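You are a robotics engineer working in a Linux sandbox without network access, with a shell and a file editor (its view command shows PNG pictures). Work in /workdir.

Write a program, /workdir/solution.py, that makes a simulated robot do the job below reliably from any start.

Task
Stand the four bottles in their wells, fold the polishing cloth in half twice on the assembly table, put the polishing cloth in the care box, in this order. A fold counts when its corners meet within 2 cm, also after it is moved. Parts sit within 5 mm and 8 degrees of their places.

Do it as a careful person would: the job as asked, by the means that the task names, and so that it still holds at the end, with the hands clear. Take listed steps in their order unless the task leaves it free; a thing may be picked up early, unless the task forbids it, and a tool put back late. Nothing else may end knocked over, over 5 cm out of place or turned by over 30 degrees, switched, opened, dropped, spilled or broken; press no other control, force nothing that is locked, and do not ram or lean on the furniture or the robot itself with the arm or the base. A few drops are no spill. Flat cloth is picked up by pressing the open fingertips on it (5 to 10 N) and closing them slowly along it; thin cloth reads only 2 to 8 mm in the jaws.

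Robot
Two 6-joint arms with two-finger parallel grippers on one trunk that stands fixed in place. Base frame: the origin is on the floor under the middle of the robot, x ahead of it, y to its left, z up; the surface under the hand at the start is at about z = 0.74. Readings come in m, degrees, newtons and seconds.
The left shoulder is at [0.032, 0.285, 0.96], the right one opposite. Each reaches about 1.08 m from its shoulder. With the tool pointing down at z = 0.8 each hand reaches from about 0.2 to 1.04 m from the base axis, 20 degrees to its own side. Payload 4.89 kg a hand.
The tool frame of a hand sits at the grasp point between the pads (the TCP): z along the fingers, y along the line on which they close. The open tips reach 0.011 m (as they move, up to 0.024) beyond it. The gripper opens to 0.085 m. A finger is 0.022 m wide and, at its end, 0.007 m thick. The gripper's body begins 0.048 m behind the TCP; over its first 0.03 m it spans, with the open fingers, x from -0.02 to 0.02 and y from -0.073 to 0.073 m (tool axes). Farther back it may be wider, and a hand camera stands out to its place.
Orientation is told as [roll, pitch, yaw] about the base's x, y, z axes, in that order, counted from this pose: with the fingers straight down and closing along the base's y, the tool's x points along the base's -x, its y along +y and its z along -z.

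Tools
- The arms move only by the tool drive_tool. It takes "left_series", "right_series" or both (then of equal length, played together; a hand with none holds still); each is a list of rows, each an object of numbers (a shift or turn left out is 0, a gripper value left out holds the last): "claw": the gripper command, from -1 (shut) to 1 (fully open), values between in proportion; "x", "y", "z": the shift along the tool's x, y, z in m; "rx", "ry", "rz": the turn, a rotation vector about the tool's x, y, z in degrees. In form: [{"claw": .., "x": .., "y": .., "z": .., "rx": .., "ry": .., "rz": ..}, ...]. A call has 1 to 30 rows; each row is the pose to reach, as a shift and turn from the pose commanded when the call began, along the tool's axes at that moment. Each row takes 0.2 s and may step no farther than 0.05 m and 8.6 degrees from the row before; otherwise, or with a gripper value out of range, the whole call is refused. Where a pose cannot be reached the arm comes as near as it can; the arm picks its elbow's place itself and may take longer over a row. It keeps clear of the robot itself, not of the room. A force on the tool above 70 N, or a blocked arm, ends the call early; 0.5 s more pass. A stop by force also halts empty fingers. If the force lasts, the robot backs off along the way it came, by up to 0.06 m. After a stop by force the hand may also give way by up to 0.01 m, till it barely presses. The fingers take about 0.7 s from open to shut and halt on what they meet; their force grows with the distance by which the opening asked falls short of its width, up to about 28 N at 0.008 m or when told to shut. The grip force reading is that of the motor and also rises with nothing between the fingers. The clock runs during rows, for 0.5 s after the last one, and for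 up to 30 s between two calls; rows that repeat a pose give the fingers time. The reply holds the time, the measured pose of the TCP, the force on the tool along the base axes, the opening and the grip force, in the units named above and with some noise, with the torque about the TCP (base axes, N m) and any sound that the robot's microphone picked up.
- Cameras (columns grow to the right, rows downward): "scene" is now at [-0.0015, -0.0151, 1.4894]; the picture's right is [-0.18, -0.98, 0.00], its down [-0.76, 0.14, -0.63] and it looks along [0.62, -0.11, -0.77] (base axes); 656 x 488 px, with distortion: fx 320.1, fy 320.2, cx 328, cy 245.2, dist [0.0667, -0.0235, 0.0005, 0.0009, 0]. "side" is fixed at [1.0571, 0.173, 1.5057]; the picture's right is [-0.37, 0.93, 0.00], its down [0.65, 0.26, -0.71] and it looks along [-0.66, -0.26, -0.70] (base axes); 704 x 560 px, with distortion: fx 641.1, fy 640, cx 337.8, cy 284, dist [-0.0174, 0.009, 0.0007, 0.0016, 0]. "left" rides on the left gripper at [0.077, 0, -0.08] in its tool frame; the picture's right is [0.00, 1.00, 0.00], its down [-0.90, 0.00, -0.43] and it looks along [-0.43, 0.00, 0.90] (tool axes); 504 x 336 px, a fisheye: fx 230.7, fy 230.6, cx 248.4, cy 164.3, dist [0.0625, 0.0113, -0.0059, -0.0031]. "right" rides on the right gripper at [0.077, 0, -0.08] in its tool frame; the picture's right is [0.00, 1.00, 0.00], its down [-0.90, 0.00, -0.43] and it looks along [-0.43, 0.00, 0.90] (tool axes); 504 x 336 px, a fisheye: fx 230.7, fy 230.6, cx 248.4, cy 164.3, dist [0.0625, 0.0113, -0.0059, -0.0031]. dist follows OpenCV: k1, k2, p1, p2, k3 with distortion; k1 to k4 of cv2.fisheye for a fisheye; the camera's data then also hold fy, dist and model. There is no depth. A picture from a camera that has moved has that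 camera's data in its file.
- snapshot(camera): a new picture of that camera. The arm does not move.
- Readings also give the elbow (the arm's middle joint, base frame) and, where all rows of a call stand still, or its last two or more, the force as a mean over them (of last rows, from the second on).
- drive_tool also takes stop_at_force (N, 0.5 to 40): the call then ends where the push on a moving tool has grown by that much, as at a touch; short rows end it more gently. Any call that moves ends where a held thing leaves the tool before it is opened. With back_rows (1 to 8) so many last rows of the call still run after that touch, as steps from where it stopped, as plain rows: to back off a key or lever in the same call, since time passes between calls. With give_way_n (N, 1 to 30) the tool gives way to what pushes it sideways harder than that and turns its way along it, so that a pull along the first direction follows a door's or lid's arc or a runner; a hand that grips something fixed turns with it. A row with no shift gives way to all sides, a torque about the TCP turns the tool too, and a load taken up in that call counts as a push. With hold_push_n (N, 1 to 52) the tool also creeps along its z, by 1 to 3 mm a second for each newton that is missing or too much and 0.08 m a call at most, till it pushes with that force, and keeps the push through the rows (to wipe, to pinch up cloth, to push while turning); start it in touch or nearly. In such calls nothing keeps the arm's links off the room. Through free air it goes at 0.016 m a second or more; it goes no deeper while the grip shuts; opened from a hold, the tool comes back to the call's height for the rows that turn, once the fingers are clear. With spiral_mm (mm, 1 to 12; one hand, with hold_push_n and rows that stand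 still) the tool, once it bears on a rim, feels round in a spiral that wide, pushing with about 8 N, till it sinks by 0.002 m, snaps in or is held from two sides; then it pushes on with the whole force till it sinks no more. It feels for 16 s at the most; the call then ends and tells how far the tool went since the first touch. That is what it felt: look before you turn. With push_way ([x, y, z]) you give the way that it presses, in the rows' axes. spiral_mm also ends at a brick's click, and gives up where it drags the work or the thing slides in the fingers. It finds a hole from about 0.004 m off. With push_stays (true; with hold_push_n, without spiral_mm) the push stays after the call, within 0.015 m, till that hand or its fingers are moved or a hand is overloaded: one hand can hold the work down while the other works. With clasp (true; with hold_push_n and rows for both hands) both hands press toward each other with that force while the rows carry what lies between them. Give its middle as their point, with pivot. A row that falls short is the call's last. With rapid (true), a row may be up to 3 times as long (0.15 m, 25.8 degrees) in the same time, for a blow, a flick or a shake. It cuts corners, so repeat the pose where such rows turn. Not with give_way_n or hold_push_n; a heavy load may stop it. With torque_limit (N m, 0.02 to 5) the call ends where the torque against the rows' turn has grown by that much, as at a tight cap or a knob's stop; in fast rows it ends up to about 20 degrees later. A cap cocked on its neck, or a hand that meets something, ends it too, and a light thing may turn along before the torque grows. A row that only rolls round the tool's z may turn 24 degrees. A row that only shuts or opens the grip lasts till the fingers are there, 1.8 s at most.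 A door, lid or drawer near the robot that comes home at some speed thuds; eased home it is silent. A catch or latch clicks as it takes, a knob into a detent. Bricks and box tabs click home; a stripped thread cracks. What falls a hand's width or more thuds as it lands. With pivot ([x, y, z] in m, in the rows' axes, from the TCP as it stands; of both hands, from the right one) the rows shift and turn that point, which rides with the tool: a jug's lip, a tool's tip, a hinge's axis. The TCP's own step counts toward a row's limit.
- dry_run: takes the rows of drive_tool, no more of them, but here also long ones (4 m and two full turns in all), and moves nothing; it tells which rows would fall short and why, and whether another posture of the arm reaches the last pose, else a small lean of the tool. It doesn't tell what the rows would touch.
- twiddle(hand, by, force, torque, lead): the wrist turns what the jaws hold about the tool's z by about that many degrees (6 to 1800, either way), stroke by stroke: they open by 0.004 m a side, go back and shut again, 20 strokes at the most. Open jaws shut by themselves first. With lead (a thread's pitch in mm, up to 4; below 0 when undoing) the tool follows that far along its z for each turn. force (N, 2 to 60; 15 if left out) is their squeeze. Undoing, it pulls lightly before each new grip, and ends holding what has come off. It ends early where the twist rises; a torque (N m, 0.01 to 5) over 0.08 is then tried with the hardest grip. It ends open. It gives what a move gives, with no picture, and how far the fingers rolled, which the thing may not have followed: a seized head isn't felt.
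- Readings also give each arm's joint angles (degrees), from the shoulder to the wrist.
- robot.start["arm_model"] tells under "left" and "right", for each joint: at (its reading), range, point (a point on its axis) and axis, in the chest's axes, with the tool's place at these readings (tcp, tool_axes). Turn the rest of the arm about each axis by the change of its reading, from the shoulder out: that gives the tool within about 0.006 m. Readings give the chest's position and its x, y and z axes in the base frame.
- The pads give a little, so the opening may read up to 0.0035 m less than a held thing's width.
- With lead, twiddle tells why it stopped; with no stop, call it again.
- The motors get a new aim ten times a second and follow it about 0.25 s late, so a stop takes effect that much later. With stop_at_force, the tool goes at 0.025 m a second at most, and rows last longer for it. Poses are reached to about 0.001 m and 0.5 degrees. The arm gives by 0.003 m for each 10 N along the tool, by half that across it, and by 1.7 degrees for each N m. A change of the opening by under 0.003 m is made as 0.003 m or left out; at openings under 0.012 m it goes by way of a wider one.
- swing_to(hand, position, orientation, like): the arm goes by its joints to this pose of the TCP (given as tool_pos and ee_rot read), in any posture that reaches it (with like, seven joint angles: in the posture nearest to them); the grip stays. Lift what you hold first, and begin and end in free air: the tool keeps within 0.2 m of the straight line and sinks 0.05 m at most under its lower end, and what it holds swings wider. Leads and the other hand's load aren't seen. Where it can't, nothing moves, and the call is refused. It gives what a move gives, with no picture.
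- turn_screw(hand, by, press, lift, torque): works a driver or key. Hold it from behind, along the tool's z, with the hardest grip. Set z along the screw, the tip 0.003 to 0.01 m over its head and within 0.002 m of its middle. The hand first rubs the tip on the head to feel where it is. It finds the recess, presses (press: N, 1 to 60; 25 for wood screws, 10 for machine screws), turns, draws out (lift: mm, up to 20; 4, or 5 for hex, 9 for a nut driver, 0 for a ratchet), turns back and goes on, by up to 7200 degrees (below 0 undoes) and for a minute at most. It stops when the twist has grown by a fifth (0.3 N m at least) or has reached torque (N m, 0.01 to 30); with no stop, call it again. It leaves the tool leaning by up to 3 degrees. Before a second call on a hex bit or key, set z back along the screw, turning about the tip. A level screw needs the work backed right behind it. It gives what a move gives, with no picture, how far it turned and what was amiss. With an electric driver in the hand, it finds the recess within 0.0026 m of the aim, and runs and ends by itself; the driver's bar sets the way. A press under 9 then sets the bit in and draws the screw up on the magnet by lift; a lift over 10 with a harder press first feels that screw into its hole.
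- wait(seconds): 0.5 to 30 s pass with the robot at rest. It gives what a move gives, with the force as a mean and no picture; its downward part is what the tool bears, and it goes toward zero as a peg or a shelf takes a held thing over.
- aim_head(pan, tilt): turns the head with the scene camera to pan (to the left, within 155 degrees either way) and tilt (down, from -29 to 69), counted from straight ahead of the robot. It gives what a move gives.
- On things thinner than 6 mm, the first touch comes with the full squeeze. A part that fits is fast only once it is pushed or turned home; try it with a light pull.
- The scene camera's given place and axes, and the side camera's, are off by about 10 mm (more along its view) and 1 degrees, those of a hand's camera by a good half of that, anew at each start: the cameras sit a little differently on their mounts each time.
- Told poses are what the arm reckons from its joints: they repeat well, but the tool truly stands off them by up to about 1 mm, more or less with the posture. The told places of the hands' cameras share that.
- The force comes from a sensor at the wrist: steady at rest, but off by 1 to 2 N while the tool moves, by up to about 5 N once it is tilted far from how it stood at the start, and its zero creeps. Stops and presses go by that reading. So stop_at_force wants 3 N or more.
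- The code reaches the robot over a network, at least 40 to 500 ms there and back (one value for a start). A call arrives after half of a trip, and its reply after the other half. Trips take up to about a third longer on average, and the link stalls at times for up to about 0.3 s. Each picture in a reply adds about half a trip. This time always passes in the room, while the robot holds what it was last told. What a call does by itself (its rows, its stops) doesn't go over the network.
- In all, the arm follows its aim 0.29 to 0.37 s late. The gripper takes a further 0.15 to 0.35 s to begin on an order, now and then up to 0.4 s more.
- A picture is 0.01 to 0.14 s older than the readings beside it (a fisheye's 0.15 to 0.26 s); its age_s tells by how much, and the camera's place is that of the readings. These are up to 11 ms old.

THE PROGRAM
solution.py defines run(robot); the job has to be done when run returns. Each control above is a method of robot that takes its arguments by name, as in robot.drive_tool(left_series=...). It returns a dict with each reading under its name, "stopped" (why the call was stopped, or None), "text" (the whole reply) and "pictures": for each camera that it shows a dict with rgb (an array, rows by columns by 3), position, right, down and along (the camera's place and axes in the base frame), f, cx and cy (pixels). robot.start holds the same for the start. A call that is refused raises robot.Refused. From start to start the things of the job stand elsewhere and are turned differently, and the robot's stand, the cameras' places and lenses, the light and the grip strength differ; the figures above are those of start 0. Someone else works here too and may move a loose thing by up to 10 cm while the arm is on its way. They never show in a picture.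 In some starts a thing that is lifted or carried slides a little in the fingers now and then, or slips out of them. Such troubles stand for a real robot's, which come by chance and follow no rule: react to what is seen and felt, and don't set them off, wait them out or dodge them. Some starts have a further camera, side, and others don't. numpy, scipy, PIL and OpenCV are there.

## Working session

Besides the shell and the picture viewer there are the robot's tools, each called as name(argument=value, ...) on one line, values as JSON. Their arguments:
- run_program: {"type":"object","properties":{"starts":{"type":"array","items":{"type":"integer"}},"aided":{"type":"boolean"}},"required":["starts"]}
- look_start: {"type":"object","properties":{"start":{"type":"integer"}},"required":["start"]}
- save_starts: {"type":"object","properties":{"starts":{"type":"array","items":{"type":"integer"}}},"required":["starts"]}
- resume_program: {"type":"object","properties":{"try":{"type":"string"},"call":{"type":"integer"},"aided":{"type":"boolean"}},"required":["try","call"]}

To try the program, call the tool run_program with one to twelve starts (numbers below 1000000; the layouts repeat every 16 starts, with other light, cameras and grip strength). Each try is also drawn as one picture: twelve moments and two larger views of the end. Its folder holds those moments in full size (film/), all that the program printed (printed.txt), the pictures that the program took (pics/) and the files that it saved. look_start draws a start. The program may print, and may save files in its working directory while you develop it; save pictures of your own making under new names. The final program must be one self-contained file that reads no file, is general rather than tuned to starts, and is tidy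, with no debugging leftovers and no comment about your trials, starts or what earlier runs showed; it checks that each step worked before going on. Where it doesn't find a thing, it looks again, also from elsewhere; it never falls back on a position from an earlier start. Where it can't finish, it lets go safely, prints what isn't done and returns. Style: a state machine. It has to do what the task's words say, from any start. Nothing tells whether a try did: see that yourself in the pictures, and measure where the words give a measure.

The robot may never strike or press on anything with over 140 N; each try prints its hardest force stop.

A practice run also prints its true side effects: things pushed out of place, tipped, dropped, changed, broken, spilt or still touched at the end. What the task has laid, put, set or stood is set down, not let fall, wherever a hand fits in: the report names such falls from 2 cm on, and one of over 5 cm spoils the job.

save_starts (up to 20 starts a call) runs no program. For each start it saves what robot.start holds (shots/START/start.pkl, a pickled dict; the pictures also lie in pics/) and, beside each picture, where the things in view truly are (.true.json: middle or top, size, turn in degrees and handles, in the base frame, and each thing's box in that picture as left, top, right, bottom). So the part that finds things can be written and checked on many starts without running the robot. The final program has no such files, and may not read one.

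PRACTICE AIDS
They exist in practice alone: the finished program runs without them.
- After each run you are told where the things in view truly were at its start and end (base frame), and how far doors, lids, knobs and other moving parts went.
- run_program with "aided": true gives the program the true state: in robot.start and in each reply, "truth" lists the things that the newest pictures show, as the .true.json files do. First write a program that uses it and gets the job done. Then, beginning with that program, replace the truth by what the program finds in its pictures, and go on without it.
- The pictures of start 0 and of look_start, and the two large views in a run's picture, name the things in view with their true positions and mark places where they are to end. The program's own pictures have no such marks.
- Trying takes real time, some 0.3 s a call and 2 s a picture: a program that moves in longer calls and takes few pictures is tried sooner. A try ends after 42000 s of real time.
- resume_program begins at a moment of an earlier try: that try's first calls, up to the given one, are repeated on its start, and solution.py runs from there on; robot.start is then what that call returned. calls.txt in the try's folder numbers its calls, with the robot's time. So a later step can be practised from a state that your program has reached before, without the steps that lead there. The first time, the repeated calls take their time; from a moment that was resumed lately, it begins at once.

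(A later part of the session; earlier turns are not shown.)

```bash
cd /workdir; wc -l src/*.py dev/*.py | tail -60; cat src/10_geometry.py src/20_gripper.py src/30_shot.py
```

```text
   156 src/10_geometry.py
   117 src/20_gripper.py
    71 src/30_shot.py
   353 src/40_bottles.py
   186 src/50_box.py
   101 src/55_cloth.py
   164 src/60_motion.py
   177 src/70_plan.py
   102 src/75_clothplan.py
   279 src/80_job.py
   241 src/85_clothjob.py
    29 src/99_run.py
    90 dev/base.py
    41 dev/data.py
    32 dev/e1.py
    16 dev/e10.py
     6 dev/e11.py
    14 dev/e12.py
    25 dev/e13.py
   189 dev/e3.py
    17 dev/exp1.py
    21 dev/exp10.py
    32 dev/exp11.py
    17 dev/exp12.py
    11 dev/exp2.py
    20 dev/exp3.py
     8 dev/exp4.py
    18 dev/exp5.py
    28 dev/exp6.py
    18 dev/exp7.py
    19 dev/exp8.py
    23 dev/exp9.py
    67 dev/fingerba.py
    16 dev/harness.py
    75 dev/hooks.py
    14 dev/mont.py
     2 dev/nobottles.py
    10 dev/p.py
  2030 dev/sol_015.py
     2 dev/st0.py
    15 dev/t_bottles.py
    10 dev/t_cloth0.py
     7 dev/t_cloth1.py
    18 dev/t_cloth2.py
    11 dev/t_cloth3.py
    11 dev/t_held.py
    12 dev/t_ob.py
    19 dev/t_plan.py
    20 dev/t_reach.py
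    21 dev/t_room.py
    12 dev/vc.py
    14 dev/vw.py
    47 dev/wellba.py
  5054 total
import functools
import math

import cv2
import numpy as np
from scipy import ndimage
from scipy.optimize import least_squares
from scipy.spatial.transform import Rotation

TABLE = 0.74
UP = np.array([0.0, 0.0, 1.0])
TOOL_DOWN = np.diag([-1.0, 1.0, -1.0])
OPEN = 0.085


# ---------------------------------------------------------------- geometry

def unit(v):
    v = np.asarray(v, float)
    return v / max(np.linalg.norm(v), 1e-12)


def at(xy, z):
    return np.array([xy[0], xy[1], z], float)


def heading(degrees):
    return np.array([math.cos(math.radians(degrees)), math.sin(math.radians(degrees)), 0.0])


def bearing(v):
    return math.degrees(math.atan2(v[1], v[0]))


def wrap(degrees):
    return (degrees + 180.0) % 360.0 - 180.0


def turn(axis, degrees):
    return Rotation.from_rotvec(unit(axis) * math.radians(degrees)).as_matrix()


def turn_onto(a, b):
    """The least turn that takes the direction a to the direction b."""
    return turn(np.cross(a, b) + 1e-12, angle(a, b))


def angle(a, b):
    return math.degrees(math.acos(np.clip(unit(a) @ unit(b), -1.0, 1.0)))


def angle_between_frames(a, b):
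    return math.degrees(Rotation.from_matrix(a.T @ b).magnitude())


def rpy(roll=0.0, pitch=0.0, yaw=0.0):
    return Rotation.from_euler("xyz", [roll, pitch, yaw], degrees=True).as_matrix() @ TOOL_DOWN


def to_rpy(frame):
    return Rotation.from_matrix(frame @ TOOL_DOWN).as_euler("xyz", degrees=True)


def frame_about(z):
    """Right-handed axes, as columns, whose third one is z."""
    z = unit(z)
    x = unit(np.cross([0.0, 1.0, 0.0] if abs(z[1]) < 0.8 else [1.0, 0.0, 0.0], z))
    return np.column_stack([x, np.cross(z, x), z])


def tip_reach(width):
    """How far the fingertips reach beyond the TCP at this opening."""
    return math.sqrt(0.057 ** 2 - (width / 2 - 0.006) ** 2) - 0.033


def sample(image, uv, outside=0.0):
    uv = np.asarray(uv, np.float32)
    flat = uv.reshape(-1, 2)
    rows = -(-len(flat) // 1024)
    grid = np.zeros((rows * 1024, 2), np.float32)
    grid[:len(flat)] = flat
    out = cv2.remap(image, grid.reshape(rows, 1024, 2), None, cv2.INTER_LINEAR,
                    borderValue=(outside,) * 4)
    return out.reshape((rows * 1024,) + image.shape[2:])[:len(flat)].reshape(uv.shape[:-1] + image.shape[2:])


class Lens:
    """A placed camera: where points fall in its picture, and the rays of its pixels."""

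    def __init__(self, picture, fix=None):
        u, _, vt = np.linalg.svd(np.column_stack([picture["right"], picture["down"], picture["along"]]))
        self.told_axes, self.told_place = u @ vt, np.array(picture["position"], float)
        self.focal = np.array([picture["f"], picture.get("fy", picture["f"])])
        self.centre = np.array([picture["cx"], picture["cy"]])
        self.dist = np.array(picture.get("dist", np.zeros(5)), float)
        self.fisheye = picture.get("model") == "fisheye"
        self.size = picture["rgb"].shape[1::-1]
        self.correct(np.zeros(6) if fix is None else fix)

    def correct(self, fix):
        """Apply a mount error: a shift (m) and a turn (rad) in the camera's own axes."""
        self.place = self.told_place + self.told_axes @ fix[:3]
        self.axes = self.told_axes @ Rotation.from_rotvec(fix[3:]).as_matrix()

    def _bend(self, theta):
        k, t2 = self.dist, theta * theta
        return theta * (1 + t2 * (k[0] + t2 * (k[1] + t2 * (k[2] + t2 * k[3]))))

    def project(self, points):
        c = (np.asarray(points, float) - self.place) @ self.axes
        off = np.maximum(np.hypot(c[..., 0], c[..., 1]), 1e-9)
        theta = np.arctan2(off, c[..., 2])
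        limit = 1.35 if self.fisheye else 1.05
        if self.fisheye:
            radius = self._bend(np.minimum(theta, limit))
        else:
            r, k = np.tan(np.minimum(theta, limit)), self.dist
            radius = r * (1 + r * r * (k[0] + r * r * (k[1] + r * r * k[4])))
        radius = np.where(theta > limit, radius + 10 * (theta - limit) + 1, radius)
        return c[..., :2] * (radius / off)[..., None] * self.focal + self.centre

    def rays(self, uv):
        xy = (np.asarray(uv, float) - self.centre) / self.focal
        radius = np.maximum(np.hypot(xy[..., 0], xy[..., 1]), 1e-9)
        grid = np.linspace(0, 1.35 if self.fisheye else 1.05, 400)
        if self.fisheye:
            table = self._bend(grid)
        else:
            r, k = np.tan(grid), self.dist
            table = np.maximum.accumulate(r * (1 + r * r * (k[0] + r * r * (k[1] + r * r * k[4]))))
        theta = np.interp(radius, table, grid)
        c = np.concatenate([xy * (np.sin(theta) / radius)[..., None], np.cos(theta)[..., None]], -1)
        return c @ self.axes.T

    def on_level(self, uv, z):
        d = self.rays(uv)
        return self.place + d * ((z - self.place[2]) / np.minimum(d[..., 2], -0.02))[..., None]


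class Grid:
    """A level map: rows run along the base's x, columns along its y."""

    def __init__(self, centre, half, cell):
        half = np.broadcast_to(half, 2)
        self.origin, self.cell = np.asarray(centre[:2], float) - half, cell
        self.shape = tuple(int(round(2 * h / cell)) + 1 for h in half)

    def points(self, z):
        i, j = np.indices(self.shape)
        return np.stack([self.origin[0] + i * self.cell, self.origin[1] + j * self.cell, np.full(self.shape, z)], -1)

    def xy(self, uv):
        return self.origin + np.asarray(uv, float)[..., ::-1] * self.cell

    def uv(self, xy):
        return ((np.asarray(xy, float)[..., :2] - self.origin) / self.cell)[..., ::-1]
# ---------------------------------------------------------------- the gripper and its camera

# Edges of one half of the open gripper's outline as its own camera sees it (tool frame, mm).
OUTLINE = np.array([
    [[10.6, 48.0, 9.3], [10.6, 43.5, 9.0]], [[9.0, 42.35, 10.7], [-9.0, 42.4, 10.4]],
    [[-10.3, 42.6, 7.0], [-10.25, 42.6, -22.0]], [[12.9, 70.1, -68.4], [12.7, 73.3, -43.8]],
    [[7.85, 65.1, -32.5], [8.1, 60.0, -30.85]], [[11.15, 13.8, -48.25], [11.15, 7.8, -48.25]],
    [[11.1, 6.2, -48.65], [11.0, 0.8, -50.05]]]) / 1000
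CAMERA_AT = np.array([0.0768, 0.0, -0.0806])
CAMERA_AXES = np.array([[0.0, -0.9025, -0.4307], [1.0, 0.0, 0.0], [0.0, -0.4307, 0.9025]])
MIRROR = np.array([1.0, -1.0, 1.0])


def in_tool_frame(picture):
    """The same picture, with its camera placed in the tool's own frame."""
    return dict(picture, position=CAMERA_AT, right=CAMERA_AXES[:, 0], down=CAMERA_AXES[:, 1],
                along=CAMERA_AXES[:, 2])


def calibrate_mount(picture):
    """The mount error of a hand camera, from the outline of its open fingers; None if that isn't seen."""
    lens = Lens(in_tool_frame(picture))
    red = picture["rgb"][..., 0].astype(np.float32)
    share = np.linspace(0, 1, 10)[None, :, None]
    half = (OUTLINE[:, :1] * (1 - share) + OUTLINE[:, 1:] * share).reshape(-1, 3)
    along = np.repeat(OUTLINE[:, 1] - OUTLINE[:, 0], 10, axis=0)
    points, along = np.vstack([half, half * MIRROR]), np.vstack([along, -along * MIRROR])

    def outward():
        uv = lens.project(points)
        t = lens.project(points + 0.01 * along) - uv
        return uv, t[:, ::-1] * [-1, 1] / np.linalg.norm(t, axis=1)[:, None]

    uv, normal = outward()
    steps = np.arange(-0.018, 0.0181, 0.001)
    shifts = np.stack(np.meshgrid(steps, steps, steps[::2]), -1).reshape(-1, 3)
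    moved = lens.project(points[None] - (shifts @ lens.axes.T)[:, None])
    soft = cv2.GaussianBlur(red, (0, 0), 1.5)
    contrast = sample(soft, moved + 3 * normal, np.nan) - sample(soft, moved - 3 * normal, np.nan)
    fix = np.r_[shifts[np.nan_to_num(np.clip(contrast, -40, 60)).sum(1).argmax()], 0, 0, 0]
    spread = np.array([0.009] * 3 + [0.018] * 3)
    for span in (5, 3, 2):
        lens.correct(fix)
        uv, normal = outward()
        offset, strength = find_edges(red, uv, normal, span)
        good = strength > 2
        edge = uv + offset[:, None] * normal

        def misfit(x):
            lens.correct(x)
            return np.r_[((lens.project(points) - edge) * normal).sum(1)[good], x / spread]

        fit = least_squares(misfit, fix, loss="soft_l1", f_scale=0.4, x_scale=0.001)
        fix = fit.x
    return fix if good.sum() > 55 and np.median(np.abs(fit.fun)) < 0.35 else None


def find_edges(image, uv, normal, span):
    """Where, within span pixels along each normal, the image rises most steeply, and how steeply."""
    offsets = np.arange(-span - 1, span + 1.01, 0.25)
    profile = sample(image, uv[:, None] + offsets[None, :, None] * normal[:, None], np.nan)
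    slope = ndimage.gaussian_filter1d(profile, 3, order=1, mode="nearest")
    whole = np.isfinite(slope).all(1)
    slope = np.nan_to_num(slope)
    best, rows = slope.argmax(1), np.arange(len(uv))
    inner = np.clip(best, 2, len(offsets) - 3)
    a, b, c = slope[rows, inner - 1], slope[rows, inner], slope[rows, inner + 1]
    fine = np.clip(0.5 * (a - c) / np.minimum(a - 2 * b + c, -1e-9), -1, 1)
    return offsets[inner] + 0.25 * fine, np.where(whole & (best == inner), b, 0.0)


def block(x, y, z, step=1.0):
    """Points on the faces of a box that spans the ranges x, y and z."""
    lines = [np.linspace(a, b, max(2, int(math.ceil(abs(b - a) / step)) + 1)) for a, b in (x, y, z)]
    grid = np.stack(np.meshgrid(*lines, indexing="ij"), -1)
    face = np.ones(grid.shape[:3], bool)
    face[1:-1, 1:-1, 1:-1] = False
    return grid[face]


def drum(radius, z, step=1.0, count=16):
    """Points on a cylinder about the z axis."""
    ring = radius * np.array([heading(a) for a in np.arange(count) * 360 / count])
    levels = np.linspace(z[0], z[1], max(2, int(math.ceil(abs(z[1] - z[0]) / step)) + 1))
    return np.vstack([ring + level * UP for level in levels])


def finger_parts(width, step=1.0):
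    """The convex parts of both fingers at this opening, as points in the tool frame."""
    h, e = width / 2, tip_reach(width)
    knuckle = block((-0.0195, 0.0195), (h + 0.001, h + 0.013), (e - 0.052, e - 0.039), step)
    outer = block((-0.0135, 0.0135), (h + 0.019, h + 0.032), (e - 0.057, e - 0.043), step)
    hinge = block((-0.0195, 0.0195), (0.007, 0.019), (-0.09, -0.08), step)
    elbow = block((-0.0135, 0.0135), (0.055, 0.069), (-0.098, -0.086), step)
    pad = block((-0.011, 0.011), (h, h + 0.0072), (e - 0.0375, e), step)
    back = np.vstack([block((-0.007, 0.007), (h, h + 0.011), (e - 0.012, e - 0.007), step),
                      block((-0.008, 0.008), (h, h + 0.016), (e - 0.045, e - 0.036), step)])
    parts = [pad, back, np.vstack([knuckle, outer])]
    for a, b in ((knuckle, hinge), (outer, elbow)):
        parts.append(np.vstack([a, b, (a + b.mean(0) - a.mean(0)) * 0.5 + a * 0.5]))
    return parts + [part * MIRROR for part in parts]


def palm_parts(step=1.0):
    return [block((-0.013, 0.013), (-0.015, 0.015), (-0.06, -0.048), step),
            block((-0.02, 0.02), (-0.03, 0.03), (-0.08, -0.056), step),
            block((-0.032, 0.032), (-0.032, 0.032), (-0.1, -0.078), step)]


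def gripper_mask(picture, fix, width):
    """The pixels of a hand camera's picture that its own gripper may cover."""
    lens = Lens(in_tool_frame(picture), fix)
    mask = np.zeros(picture["rgb"].shape[:2], np.uint8)
    for part in finger_parts(width) + palm_parts():
        uv = np.clip(lens.project(part), -500, 1500)
        cv2.fillConvexPoly(mask, cv2.convexHull(np.round(uv).astype(np.int32)), 1)
    return cv2.dilate(mask, np.ones((5, 5), np.uint8)) > 0
# ---------------------------------------------------------------- pictures and colours

def ramp(value, low, high):
    return np.clip((value - low) / (high - low), 0.0, 1.0)


def chroma(rgb):
    """Red and blue against green, as logarithms, and the brightness."""
    soft = cv2.GaussianBlur(rgb.astype(np.float32), (0, 0), 0.7) + 4
    return np.log(soft[..., 0] / soft[..., 1]), np.log(soft[..., 2] / soft[..., 1]), soft[..., 1]


def wood_tint(picture):
    """The commonest colour of the bright middle of a picture that looks down on the table."""
    red, blue, light = chroma(picture["rgb"])
    rows, cols = light.shape
    middle = (slice(rows // 5, rows), slice(cols // 8, -cols // 8))
    bright = light[middle] > np.percentile(light[middle], 55)
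    values = np.stack([red[middle][bright], blue[middle][bright]], -1)
    tint = np.median(values, 0)
    for _ in range(5):
        tint = values[np.linalg.norm(values - tint, axis=1) < 0.06].mean(0)
    return tint


class Shot:
    """A hand camera's picture, sorted by colour; colours count from that of the table's wood."""

    def __init__(self, picture, fix, tint, width):
        self.lens = Lens(picture, fix)
        self.rgb = picture["rgb"].astype(np.float32)
        red, blue, light = chroma(picture["rgb"])
        self.red, self.blue = red - np.float32(tint[0]), blue - np.float32(tint[1])
        rows, cols = np.indices(light.shape)
        off_axis = np.hypot(cols - self.lens.centre[0], rows - self.lens.centre[1]) / self.lens.focal[0]
        self.known = (~gripper_mask(picture, fix, width) & (off_axis < 1.12)).astype(np.float32)
        woody = (np.hypot(self.red - 0.03, self.blue + 0.02) < 0.1) & (self.known > 0)
        self.light = light / np.float32(np.percentile(light[woody], 88) if woody.sum() > 2000 else 160.0)
        self._maps = {}

    def colour(self, name):
        """How much each pixel looks like the named material, from 0 to 1."""
        if name not in self._maps:
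            r, b, light = self.red, self.blue, self.light
            neutral = ramp(b, 0.07, 0.19) * ramp(r, -0.5, -0.36) * ramp(r + b, 0.3, 0.2)
            self._maps[name] = {
                "white": lambda: neutral * ramp(light, 0.38, 0.56),
                "grey": lambda: neutral * ramp(light, 0.28, 0.44) * ramp(light, 1.45, 1.25),
                "black": lambda: ramp(b, 0.04, 0.16) * ramp(r, -0.5, -0.36) * ramp(r + b, 0.42, 0.28)
                * ramp(light, 0.62, 0.42),
                "teal": lambda: ramp(r, -0.26, -0.46) * ramp(b, 0.04, 0.16),
                "orange": lambda: ramp(r - b, 0.25, 0.45) * ramp(r, 0.04, 0.12),
                "green": lambda: ramp(r, -0.14, -0.38) * ramp(b, 0.12, 0.02),
                "slate": lambda: ramp(b, 0.12, 0.26) * ramp(r, -0.46, -0.34) * ramp(r, 0.0, -0.08)
                * ramp(light, 0.8, 0.6),
                "card": lambda: ramp(r - b, 0.06, 0.13) * ramp(r - b, 0.42, 0.3),
                "brown": lambda: ramp(np.abs(r - b - 0.06), 0.26, 0.2) * ramp(np.abs(r + b - 0.03), 0.17, 0.12),
                "wood": lambda: ramp(np.abs(r - b), 0.16, 0.11) * ramp(b, 0.12, 0.07)
                * ramp(np.abs(cv2.GaussianBlur(r + b, (0, 0), 2) + 0.02), 0.085, 0.055),
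            }[name]().astype(np.float32)
        return self._maps[name]


def level_map(shots, name, grid, z, bottles=()):
    """The named colour on a level plane, averaged over the shots, and where any of them sees that plane."""
    points, value, seen = grid.points(z), 0.0, 0.0
    for shot in shots:
        known = shot.known * ~silhouette_mask(shot.lens, bottles)
        layers = sample(np.dstack([shot.colour(name) * known, known]), shot.lens.project(points))
        value, seen = value + layers[..., 0], seen + layers[..., 1]
    return (value / np.maximum(seen, 1e-3)).astype(np.float32), seen > 0.5
```

```bash
cd /workdir; cat src/40_bottles.py src/50_box.py
```

```text
# ---------------------------------------------------------------- finding bottles

CAP_RADIUS, CAP_HEIGHT, SHOULDER = 0.012, 0.014, 0.010


class Kind:
    def __init__(self, name, colour, diameter, height):
        self.name, self.colour, self.radius, self.height = name, colour, diameter / 2, height
        r, neck = self.radius, height - CAP_HEIGHT
        profile = [(r - 0.001, 0.0), (r, 0.0015), (r, neck - SHOULDER),
                   (r - 0.25 * (r - CAP_RADIUS), neck - 0.55 * SHOULDER), (CAP_RADIUS, neck)]
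        self.body = np.vstack([drum(radius, (z, z), count=28)[:28] for radius, z in profile])
        self.cap = drum(CAP_RADIUS, (neck, height), count=20)


KINDS = [Kind("cleaner", "white", 0.0502, 0.124), Kind("sealer", "teal", 0.0412, 0.109),
         Kind("polish", "orange", 0.0342, 0.094), Kind("filler", "grey", 0.0282, 0.082)]


class Bottle:
    """A bottle's pose: the middle of its foot, and its axis from there toward the cap."""

    def __init__(self, kind, foot, axis, match=0.0):
        self.kind, self.foot, self.axis, self.match = kind, np.array(foot, float), unit(axis), match

    def along(self, distance):
        return self.foot + self.axis * distance

    @property
    def middle(self):
        return self.along(self.kind.height / 2)

    @property
    def tilt(self):
        return angle(self.axis, UP)

    def place(self, points):
        return self.foot + points @ frame_about(self.axis).T

    def moved(self, rotation, shift):
        return Bottle(self.kind, rotation @ self.foot + shift, rotation @ self.axis, self.match)

    def distance(self, points):
        """Signed distance from the bottle's surface."""
        offset = points - self.foot
        z = offset @ self.axis
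        r = np.linalg.norm(offset - z[..., None] * self.axis, axis=-1)
        neck, top = self.kind.height - CAP_HEIGHT, self.kind.height
        return np.minimum(corner_distance(r - self.kind.radius, np.abs(z - neck / 2) - neck / 2),
                          corner_distance(r - CAP_RADIUS, np.abs(z - top / 2) - top / 2))


def corner_distance(*beyond):
    beyond = np.stack(beyond, -1)
    return np.linalg.norm(np.maximum(beyond, 0), axis=-1) + np.minimum(beyond.max(-1), 0)


def silhouette_mask(lens, bottles, grow=2):
    mask = np.zeros(lens.size[::-1], np.uint8)
    for bottle in bottles:
        for part in (bottle.kind.body, bottle.kind.cap):
            uv = np.clip(lens.project(bottle.place(part)), -2000, 2000)
            cv2.fillConvexPoly(mask, cv2.convexHull(np.round(uv).astype(np.int32)), 1)
    return cv2.dilate(mask, np.ones((2 * grow + 1,) * 2, np.uint8)) > 0


class Evidence:
    """What each pixel of a shot says for (+) or against (-) its being the body or the cap of a kind."""

    def __init__(self, shot, kind, others=()):
        own, black, green = shot.colour(kind.colour), shot.colour("black"), shot.colour("green")
        self.lens, self.rgb = shot.lens, shot.rgb
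        self.known = shot.known * ~silhouette_mask(shot.lens, others)
        self.own = own * self.known
        self.body = (2 * own - 1 + (1 - own) * (1.0 * black + 0.7 * green)) * self.known
        self.cap = (2 * black - 1 + (1 - black) * green) * self.known


class Patch:
    """An undistorted cut-out of the evidence, in which sums over outlines are quick to take."""

    def __init__(self, evidence, target, radius):
        self.place = evidence.lens.place
        self.axes = frame_about(target - self.place)
        half = min(radius / np.linalg.norm(target - self.place), 1.5)
        self.half = int(min(1.3 * evidence.lens.focal[0] * half, 200))
        self.focal = self.half / half
        v, u = (np.indices((2 * self.half + 1,) * 2) - self.half) / self.focal
        uv = evidence.lens.project(self.place + np.stack([u, v, np.ones_like(u)], -1) @ self.axes.T)
        layers = sample(np.dstack([evidence.body, evidence.cap, evidence.known, evidence.own]), uv)
        self.sums = (np.cumsum(layers, axis=1) - layers / 2).astype(np.float32)
        self.pixel = (evidence.lens.focal[0] / self.focal) ** 2

    def outline(self, points):
        c = (points - self.place) @ self.axes
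        uv = c[:, :2] / np.maximum(c[:, 2:], 0.01) * self.focal + self.half
        return cv2.convexHull(uv.astype(np.float32))[:, 0]

    def within(self, outline):
        """The sums of the four layers over a convex outline, by Green's theorem."""
        if outline is None or len(outline) < 3:
            return np.zeros(4)
        ring = np.vstack([outline, outline[:1]])
        run = np.r_[0, np.cumsum(np.hypot(*np.diff(ring, axis=0).T))]
        marks = np.linspace(0, run[-1], 241)
        u, v = np.interp(marks, run, ring[:, 0]), np.interp(marks, run, ring[:, 1])
        mid = np.stack([u[1:] + u[:-1], v[1:] + v[:-1]], -1)[None].astype(np.float32) / 2
        values = cv2.remap(self.sums, mid, None, cv2.INTER_LINEAR, borderMode=cv2.BORDER_REPLICATE)[0]
        sense = np.sign(u[:-1] @ np.diff(v) - v[:-1] @ np.diff(u))
        return sense * self.pixel * (np.diff(v) @ values)

    def score(self, bottle):
        """The evidence for this pose, and the number of seen pixels that it covers."""
        body, cap = self.outline(bottle.place(bottle.kind.body)), self.outline(bottle.place(bottle.kind.cap))
        both = cv2.intersectConvexConvex(body, cap)[1]
        b, c, o = self.within(body), self.within(cap), self.within(None if both is None else both[:, 0])
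        cap_in_front = (self.place - bottle.along(bottle.kind.height - CAP_HEIGHT)) @ bottle.axis > 0
        return b[0] + c[1] - o[0 if cap_in_front else 1], b[2] + c[2] - o[2]

    def spill(self, bottle):
        """The bottle's own colour in a band around its body, and the seen size of that band."""
        centre = np.array([0, 0, bottle.kind.height / 2])
        wide = centre + (bottle.kind.body - centre) * [1.45, 1.45, 1.15]
        sums = self.within(self.outline(bottle.place(wide))) - self.within(self.outline(bottle.place(bottle.kind.body)))
        return sums[3], sums[2]


def climb(gain, steps, smallest):
    """Maximise gain by a pattern search from zero, with these first steps."""
    x, steps = np.zeros(len(steps)), np.array(steps, float)
    best, scale = gain(x), 1.0
    for _ in range(120):
        before = x.copy()
        for i in range(len(x)):
            for sign in (1, -1):
                trial = x.copy()
                trial[i] += sign * scale * steps[i]
                value = gain(trial)
                if value > best:
                    x, best = trial, value
                    break
        if np.array_equal(x, before):
            scale /= 2
            if scale < smallest:
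                break
            continue
        while (value := gain(2 * x - before)) > best:
            before, x, best = x, 2 * x - before, value
    return x


def varied(guess, shifts, turns, x):
    """The guess, shifted along the shifts and turned about the turns by the amounts x."""
    shifts, turns = np.reshape(shifts, (-1, 3)), np.reshape(turns, (-1, 3))
    axis = unit(guess.axis + np.cross(x[len(shifts):] @ turns, guess.axis))
    return Bottle(guess.kind, guess.middle + x[:len(shifts)] @ shifts - axis * guess.kind.height / 2, axis)


def rate_bottle(evidence, bottle, patches=None):
    """Set the bottle's match: near 1 where body and cap show as they should and nothing like them beside."""
    kind = bottle.kind
    patches = patches or [Patch(e, bottle.middle, kind.height / 2 + 0.03) for e in evidence]
    score, seen = np.sum([patch.score(bottle) for patch in patches], 0)
    spill, band = np.sum([patch.spill(bottle) for patch in patches], 0)
    _, cap, cap_seen, _ = np.sum([patch.within(patch.outline(bottle.place(kind.cap))) for patch in patches], 0)
    whole = min(2 * kind.radius * kind.height * (e.lens.focal[0] / np.linalg.norm(bottle.middle - e.lens.place)) ** 2
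                for e in evidence)
    bottle.match = (score / max(seen, 0.45 * whole) - max(0.0, spill / max(band, 1.0) - 0.2)
                    + 0.4 * min(0.0, (cap + 10) / (cap_seen + 20)))
    return bottle


def fit_bottle(evidence, guess, shifts, turns, smallest=0.2):
    """The pose near the guess that covers the most evidence, shifting and turning only as allowed."""
    patches = [Patch(e, guess.middle, guess.kind.height / 2 + 0.04) for e in evidence]

    def gain(x):
        bottle = varied(guess, shifts, turns, x)
        return sum(patch.score(bottle)[0] for patch in patches) - 1e4 * (x[:len(shifts)] ** 2).sum()

    x = climb(gain, [0.003] * len(shifts) + [0.06] * len(turns), smallest)
    return rate_bottle(evidence, varied(guess, shifts, turns, x), patches)


def contour(bottle, eye):
    """Points and normals, in the bottle's own axes, of the edges that an eye sees of it."""
    kind, frame = bottle.kind, frame_about(bottle.axis)
    eye = (eye - bottle.foot) @ frame
    neck = kind.height - CAP_HEIGHT
    points, normals = [], []
    sides = [(kind.radius, z) for z in np.linspace(0.004, neck - SHOULDER - 0.003, 22)]
    for r, z in sides + [(CAP_RADIUS, neck + 0.004), (CAP_RADIUS, neck + 0.007), (CAP_RADIUS, neck + 0.01)]:
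        if np.hypot(*eye[:2]) > 1.2 * r:
            for sign in (1, -1):
                out = heading(bearing(eye) + sign * math.degrees(math.acos(r / np.hypot(*eye[:2]))))
                points.append(r * out + z * UP)
                normals.append(out)
    for r, z, end in ((kind.radius - 0.0004, 0.0004, -1), (CAP_RADIUS - 0.0003, kind.height - 0.0003, 1),
                      (kind.radius, neck - SHOULDER, 0)):
        for a in range(0, 360, 10):
            out = heading(a)
            normal = unit(np.cross(np.cross(UP, out), r * out + z * UP - eye))
            normal *= np.sign(normal @ (out + end * UP))
            if normal @ out > 0 and (normal[2] * end > 0 if end else 0 < normal[2] < 0.35):
                points.append(r * out + z * UP)
                normals.append(normal)
    for a in range(-50, 51, 10):
        out = heading(bearing(eye) + a)
        if eye[2] > neck - 0.01 and np.hypot(*eye[:2]) > 0.04:
            normal = unit(np.cross(np.cross(UP, out), CAP_RADIUS * out + neck * UP - eye))
            points.append(CAP_RADIUS * out + neck * UP)
            normals.append(-normal * np.sign(normal[2]))
    if not points:
        return np.zeros((0, 3)), np.zeros((0, 3))
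    points, normals = np.array(points), np.array(normals)
    toward = (eye - points) / np.linalg.norm(eye - points, axis=1)[:, None]
    sight = points[:, None] + toward[:, None] * np.arange(0.004, 0.06, 0.004)[None, :, None]
    clear = Bottle(kind, np.zeros(3), UP).distance(sight).min(1) > -0.002
    return points[clear] @ frame.T, normals[clear] @ frame.T


def colour_edges(rgb, known, uv, normal, span):
    """Where, within span pixels along each normal, the colour changes most steeply, and how strongly."""
    offsets = np.arange(-span - 2, span + 2.01, 0.25)
    line = uv[:, None] + offsets[None, :, None] * normal[:, None]
    slope = np.linalg.norm(ndimage.gaussian_filter1d(sample(rgb, line), 3, axis=1, order=1), axis=2)
    slope = slope[:, 6:-6] * (1 - 0.3 * (offsets[6:-6] / span) ** 2)
    best, rows = slope.argmax(1), np.arange(len(uv))
    inner = np.clip(best, 1, slope.shape[1] - 2)
    a, b, c = slope[rows, inner - 1], slope[rows, inner], slope[rows, inner + 1]
    fine = np.clip(0.5 * (a - c) / np.minimum(a - 2 * b + c, -1e-9), -1, 1)
    whole = (sample(known, line).min(1) > 0.9) & (best == inner)
    return offsets[inner + 6] + 0.25 * fine, np.where(whole, b, 0.0)


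def edge_marks(view, bottle, span):
    """The bottle's contour points, the edges found near them, the weighted normals there, and which are seen."""
    points, normals = contour(bottle, view.lens.place)
    if not len(points):
        return points, np.zeros((0, 2)), np.zeros((0, 2)), np.zeros(0, bool)
    uv = view.lens.project(bottle.foot + points)
    out = view.lens.project(bottle.foot + points + 1e-4 * normals) - uv
    out /= np.maximum(np.linalg.norm(out, axis=1), 1e-9)[:, None]
    offset, strength = colour_edges(view.rgb, view.known, uv, out, span)
    rim = (np.abs(normals @ bottle.axis) > 0.3) & (sample(ndimage.minimum_filter(view.known, 9), uv) > 0.9)
    return points, uv + offset[:, None] * out, out * ramp(strength, 0.8, 3.0)[:, None], rim


def sharpen_bottle(views, guess, shifts, turns, spread=(0.004, 0.1)):
    """Move the guess, as allowed, till its contour lies on the edges in the pictures."""
    spread = np.array([spread[0]] * len(shifts) + [spread[1]] * len(turns))
    x = np.zeros(len(spread))
    for span in (3.0, 2.0, 1.5):
        bottle = varied(guess, shifts, turns, x)
        marks = [edge_marks(view, bottle, span) for view in views]

        def misfit(y):
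            now = varied(guess, shifts, turns, y)
            swing = turn_onto(bottle.axis, now.axis)
            return np.concatenate([((view.lens.project(now.foot + points @ swing.T) - edge) * out).sum(1)
                                   for view, (points, edge, out, _) in zip(views, marks)] + [y / spread])

        x = least_squares(misfit, x, loss="cauchy", f_scale=0.5, x_scale=spread, max_nfev=25).x
    return varied(guess, shifts, turns, x)


def rim_support(view, bottle):
    """The share of the bottle's seen rims that lie on edges, at the end where it is the lower."""
    points, edge, out, rim = edge_marks(view, bottle, 2.0)
    near = np.linalg.norm(view.lens.project(bottle.foot + points) - edge, axis=1) < 1.3
    on_edge, upper = near * np.linalg.norm(out, axis=1), points @ bottle.axis > bottle.kind.height / 2
    return min([on_edge[rim & end].mean() for end in (upper, ~upper) if (rim & end).sum() > 2], default=0.0)


def find_held(view, guess):
    """A held bottle's pose in the tool frame: near the guess or, if it has slid, wherever its rims show."""
    shifts, turns = np.eye(3)[[0, 2]], np.eye(3)[[1]]
    held = sharpen_bottle([view], guess, shifts, turns, (0.0003, 0.003))
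    held.match = rim_support(view, held)
    if held.match > 0.7:
        return held
    points, normals = contour(guess, view.lens.place)
    rim = np.abs(normals @ guess.axis) > 0.3
    weight = np.where(rim, 1.0, 0.4)
    soft = cv2.GaussianBlur(view.rgb, (0, 0), 1.0)
    tries = []
    for degrees in range(-40, 41, 2):
        swing = turn(turns[0], degrees)
        slides = np.array([swing @ (a * guess.axis + b * np.cross(turns[0], guess.axis))
                           for a in np.arange(-0.035, 0.0151, 0.001) for b in np.arange(-0.01, 0.0101, 0.002)])
        moved = (guess.foot + points) @ swing.T + slides[:, None]
        inner, outer = (view.lens.project(moved + side * normals @ swing.T) for side in (-0.0008, 0.0008))
        step = np.linalg.norm(sample(soft, outer) - sample(soft, inner), axis=2)
        seen = np.minimum(sample(view.known, outer), sample(view.known, inner))
        value = (seen * ramp(step, 4, 20) + 0.3 * (1 - seen)) @ weight / weight.sum()
        value -= 0.002 * abs(degrees) + 2 * np.linalg.norm(slides, axis=1)
        tries.append((value.max(), guess.moved(swing, slides[value.argmax()])))
    for _, bottle in sorted(tries, key=lambda t: -t[0])[:3]:
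        bottle = sharpen_bottle([view], bottle, shifts, turns, (0.001, 0.01))
        bottle.match = rim_support(view, bottle)
        if bottle.match > max(0.6, held.match + 0.15):
            held = bottle
    return held


def settle_bottle(evidence, guess):
    """Refine a resting bottle: upright, level or, where that fits clearly better, at a slant."""
    shifts = np.eye(3)[:2] if len(evidence) < 2 else np.eye(3)
    axis, turns = (UP, []) if guess.tilt < 45 else (unit(guess.axis * [1, 1, 0]), [UP])
    plain = Bottle(guess.kind, guess.middle - axis * guess.kind.height / 2, axis)
    plain = rate_bottle(evidence, sharpen_bottle(evidence, fit_bottle(evidence, plain, shifts, turns), shifts, turns))
    if len(evidence) < 2:
        return plain
    turns = frame_about(plain.axis).T[:2]
    start = plain if plain.match > 0.7 else fit_bottle(evidence, guess, shifts, turns)
    slanted = rate_bottle(evidence, sharpen_bottle(evidence, start, shifts, turns))
    return slanted if slanted.match > plain.match + 0.03 and angle(slanted.axis, plain.axis) > 4 else plain


def find_bottle(shots, kind, room):
    """Search the shots for the bottle of this kind, standing or lying anywhere on the table."""
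    evidence = [Evidence(shot, kind, room.others(kind)) for shot in shots]
    grid = Grid((0.65, -0.1), (0.5, 0.75), 0.006)
    floor = room.support(grid.points(TABLE))
    r, h = kind.radius, kind.height
    hint = sum(sample(e.own, e.lens.project(grid.points(z))) for e in evidence for z in (TABLE + r, TABLE + h / 2))
    hint = ndimage.maximum_filter(ndimage.uniform_filter(hint, 3), 7) > 0.5
    hint &= np.isfinite(floor) & (sum(np.linalg.norm(grid.points(TABLE) - e.lens.place, axis=-1) < 0.65
                                      for e in evidence) >= 2)
    if not hint.any():
        return None
    spots = grid.points(0.0)[hint] + floor[hint][:, None] * UP
    body = np.vstack([drum(0.8 * r, (0.004, h - 0.028), 0.02, 6), [[0, 0, 0.3 * h]]])
    cap = drum(0.006, (h - 0.009, h - 0.003), count=3)
    tries = []
    for axis in [UP] + [heading(a) for a in range(0, 360, 15)]:
        feet = spots if axis[2] else spots + r * UP - axis * h / 2
        frame, value = frame_about(axis), 0.0
        for e in evidence:
            value = value + sample(e.body, e.lens.project(feet[:, None] + body @ frame.T)).mean(1) \
                + 0.4 * sample(e.cap, e.lens.project(feet[:, None] + cap @ frame.T)).mean(1)
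        if not axis[2]:
            value = np.where(room.box.distance(feet + axis * h / 2) > 0.3 * r, value, -np.inf)
        tries += [(value[i], Bottle(kind, feet[i], axis)) for i in np.argsort(-value)[:40] if value[i] > 0]
    starts = []
    for _, bottle in sorted(tries, key=lambda t: -t[0]):
        alike = [b for b in starts if (b.tilt < 45) == (bottle.tilt < 45)]
        if len(alike) < 3 and all(np.linalg.norm(b.middle - bottle.middle) > 0.03 or angle(b.axis, bottle.axis) > 60
                                  for b in alike):
            starts.append(bottle)
    fits = [fit_bottle(evidence, b, np.eye(3)[:2], [UP] if b.tilt > 45 else [], 0.3) for b in starts]
    fits = [settle_bottle(evidence, b) for b in sorted(fits, key=lambda b: -b.match)[:2] if b.match > 0.2]
    return max((b for b in fits if b.match > 0.45 and room.can_rest(b)), key=lambda b: b.match, default=None)
# ---------------------------------------------------------------- the care box and the room

BOARD_TOP, BOX_FLOOR, BLOCK_TOP, BOX_RIM = TABLE + 0.012, TABLE + 0.016, TABLE + 0.043, TABLE + 0.057
# Each well's place along the block, from the block's middle, and its radius.
WELLS = {"filler": (-0.0857, 0.0154), "polish": (-0.0358, 0.0184),
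         "cleaner": (0.0221, 0.0264), "sealer": (0.0821, 0.0219)}


class Box:
    """The care box. Its origin is the middle of the well block; x runs from the open floor toward the block."""

    def __init__(self, origin, yaw):
        self.origin, self.yaw, self.axes = at(origin, 0.0), yaw, turn(UP, yaw)

    def point(self, x, y, z):
        return self.origin + self.axes @ np.array([x, y, z])

    def local(self, points):
        return (points - self.origin) @ self.axes

    def well(self, kind, z=BOX_FLOOR):
        return self.point(0.0, WELLS[kind.name][0], z)

    @property
    def floor(self):
        return self.point(-0.152, 0.0, BOX_FLOOR)

    def outside(self, points):
        """Level distance from the box's outer walls; below zero inside."""
        q = self.local(points)
        return corner_distance(np.abs(q[..., 0] + 0.116) - 0.155, np.abs(q[..., 1]) - 0.115)

    def off_board(self, points):
        """Level distance from the board that carries the box; below zero over it."""
        q = self.local(points)
        return corner_distance(np.abs(q[..., 0] + 0.116) - 0.16, np.abs(q[..., 1] - 0.055) - 0.18)

    def distance(self, points):
        q, side, z = self.local(points), self.outside(points), points[..., 2]
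        return np.minimum.reduce([
            corner_distance(np.abs(side + 0.0015) - 0.0015, z - BOX_RIM), corner_distance(side, z - BOX_FLOOR),
            corner_distance(np.abs(q[..., 0]) - 0.036, np.abs(q[..., 1]) - 0.112, z - BLOCK_TOP)])

    def holds(self, bottle):
        """Whether the bottle stands in its own well."""
        off = bottle.foot - self.well(bottle.kind)
        return bottle.tilt < 8 and np.hypot(*off[:2]) < 0.006 and abs(off[2]) < 0.009


def find_box(shots, bottles=()):
    """Search the shots for the dark block, and for the cardboard floor on one side of it."""
    grid = Grid((0.65, -0.2), (0.42, 0.6), 0.004)
    slate, seen = level_map(shots, "slate", grid, BLOCK_TOP, bottles)
    card, _ = level_map(shots, "card", grid, BOX_FLOOR, bottles)
    dark = ((2 * slate - 1) * seen).astype(np.float32)
    offsets = Grid((0, 0), 0.14, grid.cell).points(0.0)
    floor = Grid((-0.152, 0), 0.09, 0.01).points(0.0)
    best, box = 0.45, None
    for yaw in range(-90, 90, 3):
        q = offsets @ turn(UP, yaw)
        edge = corner_distance(np.abs(q[..., 0]) - 0.036, np.abs(q[..., 1]) - 0.112)
        pattern = np.where(edge < 0, 1.0, np.where(edge < 0.016, -1.0, 0.0))
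        for y, radius in WELLS.values():
            pattern[np.hypot(q[..., 0], np.abs(q[..., 1]) - abs(y)) < radius] = 0.0
        fit = cv2.filter2D(dark, -1, (pattern / np.abs(pattern).sum()).astype(np.float32),
                           borderType=cv2.BORDER_CONSTANT)
        _, value, _, uv = cv2.minMaxLoc(fit)
        for way in (yaw, wrap(yaw + 180)):
            guess = Box(grid.xy(uv), way)
            total = value + 0.5 * (sample(card, grid.uv(guess.origin + floor @ guess.axes.T)).mean() - 0.7)
            if total > best:
                best, box = total, guess
    return box


def refine_box(shots, guess, kinds, bottles=(), spans=(5.0, 3.0, 2.0)):
    """Fit the rims of these empty wells. Gives the box and the share of the seen rims that it explains."""
    ring = np.array([heading(a) for a in range(0, 360, 8)])
    rims = np.vstack([ring * WELLS[k.name][1] + [0, WELLS[k.name][0], BLOCK_TOP] for k in kinds])
    outs = np.vstack([ring] * len(kinds))
    spread = np.array([0.01, 0.01, 0.002 if len(shots) > 1 else 0.0002, 3.0 if len(kinds) > 1 else 0.1])
    images = [np.where(shot.known * ~silhouette_mask(shot.lens, bottles) > 0,
                       shot.rgb @ np.float32([-0.6, 0.3, 1.0]), np.float32(np.nan)) for shot in shots]

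    def placed(y, points):
        return guess.origin + y[:3] + points @ turn(UP, guess.yaw + y[3]).T

    x, share = np.zeros(4), 0.0
    for span in spans:
        marks, seen = [], 0
        for shot, image in zip(shots, images):
            uv = shot.lens.project(placed(x, rims))
            out = shot.lens.project(placed(x, rims + 1e-4 * outs)) - uv
            out /= np.linalg.norm(out, axis=1)[:, None]
            offset, strength = find_edges(image, uv, out, span)
            seen += np.isfinite(sample(image, uv[:, None] + out[:, None] * [[-span - 1], [span + 1]], np.nan)).all(1).sum()
            good = strength > 0.3
            marks.append((shot.lens, rims[good], (uv + offset[:, None] * out)[good], out[good]))

        def misfit(y):
            return np.concatenate([((lens.project(placed(y, points)) - edge) * out).sum(1)
                                   for lens, points, edge, out in marks if len(points)] + [y / spread])

        fit = least_squares(misfit, x, loss="cauchy", f_scale=0.5, x_scale=spread, max_nfev=30)
        x, share = fit.x, (np.abs(fit.fun[:-4]) < 0.8).sum() / max(seen, 25)
    return Box(guess.origin + x[:3], guess.yaw + x[3]), share


def disc(radius, cell):
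    size = 2 * int(round(radius / cell)) + 1
    return cv2.getStructuringElement(cv2.MORPH_ELLIPSE, (size, size))


def largest_part(mask):
    labels, count = ndimage.label(mask)
    return labels == 1 + np.argmax(np.bincount(labels.ravel())[1:]) if count else mask


class Room:
    """What is known of the table and the things on it."""

    def __init__(self):
        self.grid = Grid((0.7, 0.0), (0.5, 0.85), 0.005)
        self.box, self.board, self.bottles = None, None, {}
        self.table = np.zeros(self.grid.shape, bool)
        self.clutter = np.zeros(self.grid.shape, np.float32)
        self.cloth = np.zeros(self.grid.shape, np.float32)

    def others(self, kind):
        return [bottle for bottle in self.bottles.values() if bottle.kind is not kind]

    def map_table(self, shots):
        """Where the table is, and where things lie on it that are no part of the job."""
        grid, bottles = self.grid, list(self.bottles.values())
        wood, seen = level_map(shots, "wood", grid, TABLE, bottles)
        bare = cv2.morphologyEx((cv2.blur(wood, (3, 3)) > 0.6).astype(np.uint8), cv2.MORPH_OPEN, disc(0.02, grid.cell))
        bare = largest_part((bare > 0) | (self.box.outside(grid.points(TABLE)) < 0))
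        table = np.zeros(grid.shape, np.uint8)
        cv2.fillConvexPoly(table, cv2.convexHull(np.argwhere(bare)[:, ::-1].astype(np.int32)), 1)
        self.table |= table > 0
        familiar = sum(level_map(shots, name, grid, TABLE, bottles)[0] for name in ("brown", "green"))
        strange = self.table & seen & (familiar < 0.3) & (self.box.outside(grid.points(TABLE)) > 0.02)
        strange = cv2.morphologyEx(strange.astype(np.uint8), cv2.MORPH_OPEN, disc(0.015, grid.cell))
        self.clutter = self._mound(strange > 0, 0.15, 2.5)

    def map_cloth(self, shots):
        green, seen = level_map(shots, "green", self.grid, TABLE + 0.005, list(self.bottles.values()))
        outline = cv2.morphologyEx(np.where(seen, green > 0.7, self.cloth > 0.015).astype(np.uint8),
                                   cv2.MORPH_OPEN, disc(0.005, self.grid.cell))
        self.cloth = self._mound(largest_part((outline > 0) & self.table), 0.085, 1.3)

    def cloth_middle(self):
        cells = np.argwhere(self.cloth > 0)
        return at(self.grid.xy(cells.mean(0)[::-1]), 0.0) if len(cells) * self.grid.cell ** 2 > 0.004 else None

    def _mound(self, outline, top, slope):
        inward = ndimage.distance_transform_edt(outline) * self.grid.cell
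        return (np.minimum(0.012 + slope * inward, top) * outline).astype(np.float32)

    def support(self, points):
        """The height at which a place rests things; nan well off the table."""
        near = ndimage.maximum_filter(self.table, 5)
        z = np.where(self.board.off_board(points) < 0, BOARD_TOP, TABLE)
        z = np.where(self.box.outside(points) < 0, BOX_FLOOR, z)
        reachable = np.linalg.norm((points - RIGHT.base)[..., :2], axis=-1) < 1.05
        return np.where((self.at(near, points) > 0.5) & reachable, z, np.nan)

    def can_rest(self, bottle):
        """Whether a bottle could be in this pose: neither afloat nor sunk into something."""
        lowest = bottle.place(bottle.kind.body)[:, 2].min()
        ceiling = BOX_RIM if self.box.outside(bottle.middle) < 0.03 else BOARD_TOP + self.at(self.cloth, bottle.middle)
        return TABLE - 0.012 < lowest < ceiling + 0.012 and self.box.distance(bottle.middle) > -0.002

    def at(self, layer, points):
        return sample(np.asarray(layer, np.float32), self.grid.uv(points))

    def over(self, layer, points):
        """How far the points are above a mound."""
        height = self.at(layer, points)
        return np.where(height > 0.004, 0.7 * (points[..., 2] - TABLE - height), 1.0)

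    def distance(self, points, skip=None):
        """Signed distance from all that is hard, but for the table and the bottle of the kind skip."""
        parts = [corner_distance(self.board.off_board(points), points[..., 2] - BOARD_TOP),
                 self.box.distance(points), self.over(self.clutter, points)]
        return np.minimum.reduce(parts + [bottle.distance(points) for bottle in self.others(skip)])
```

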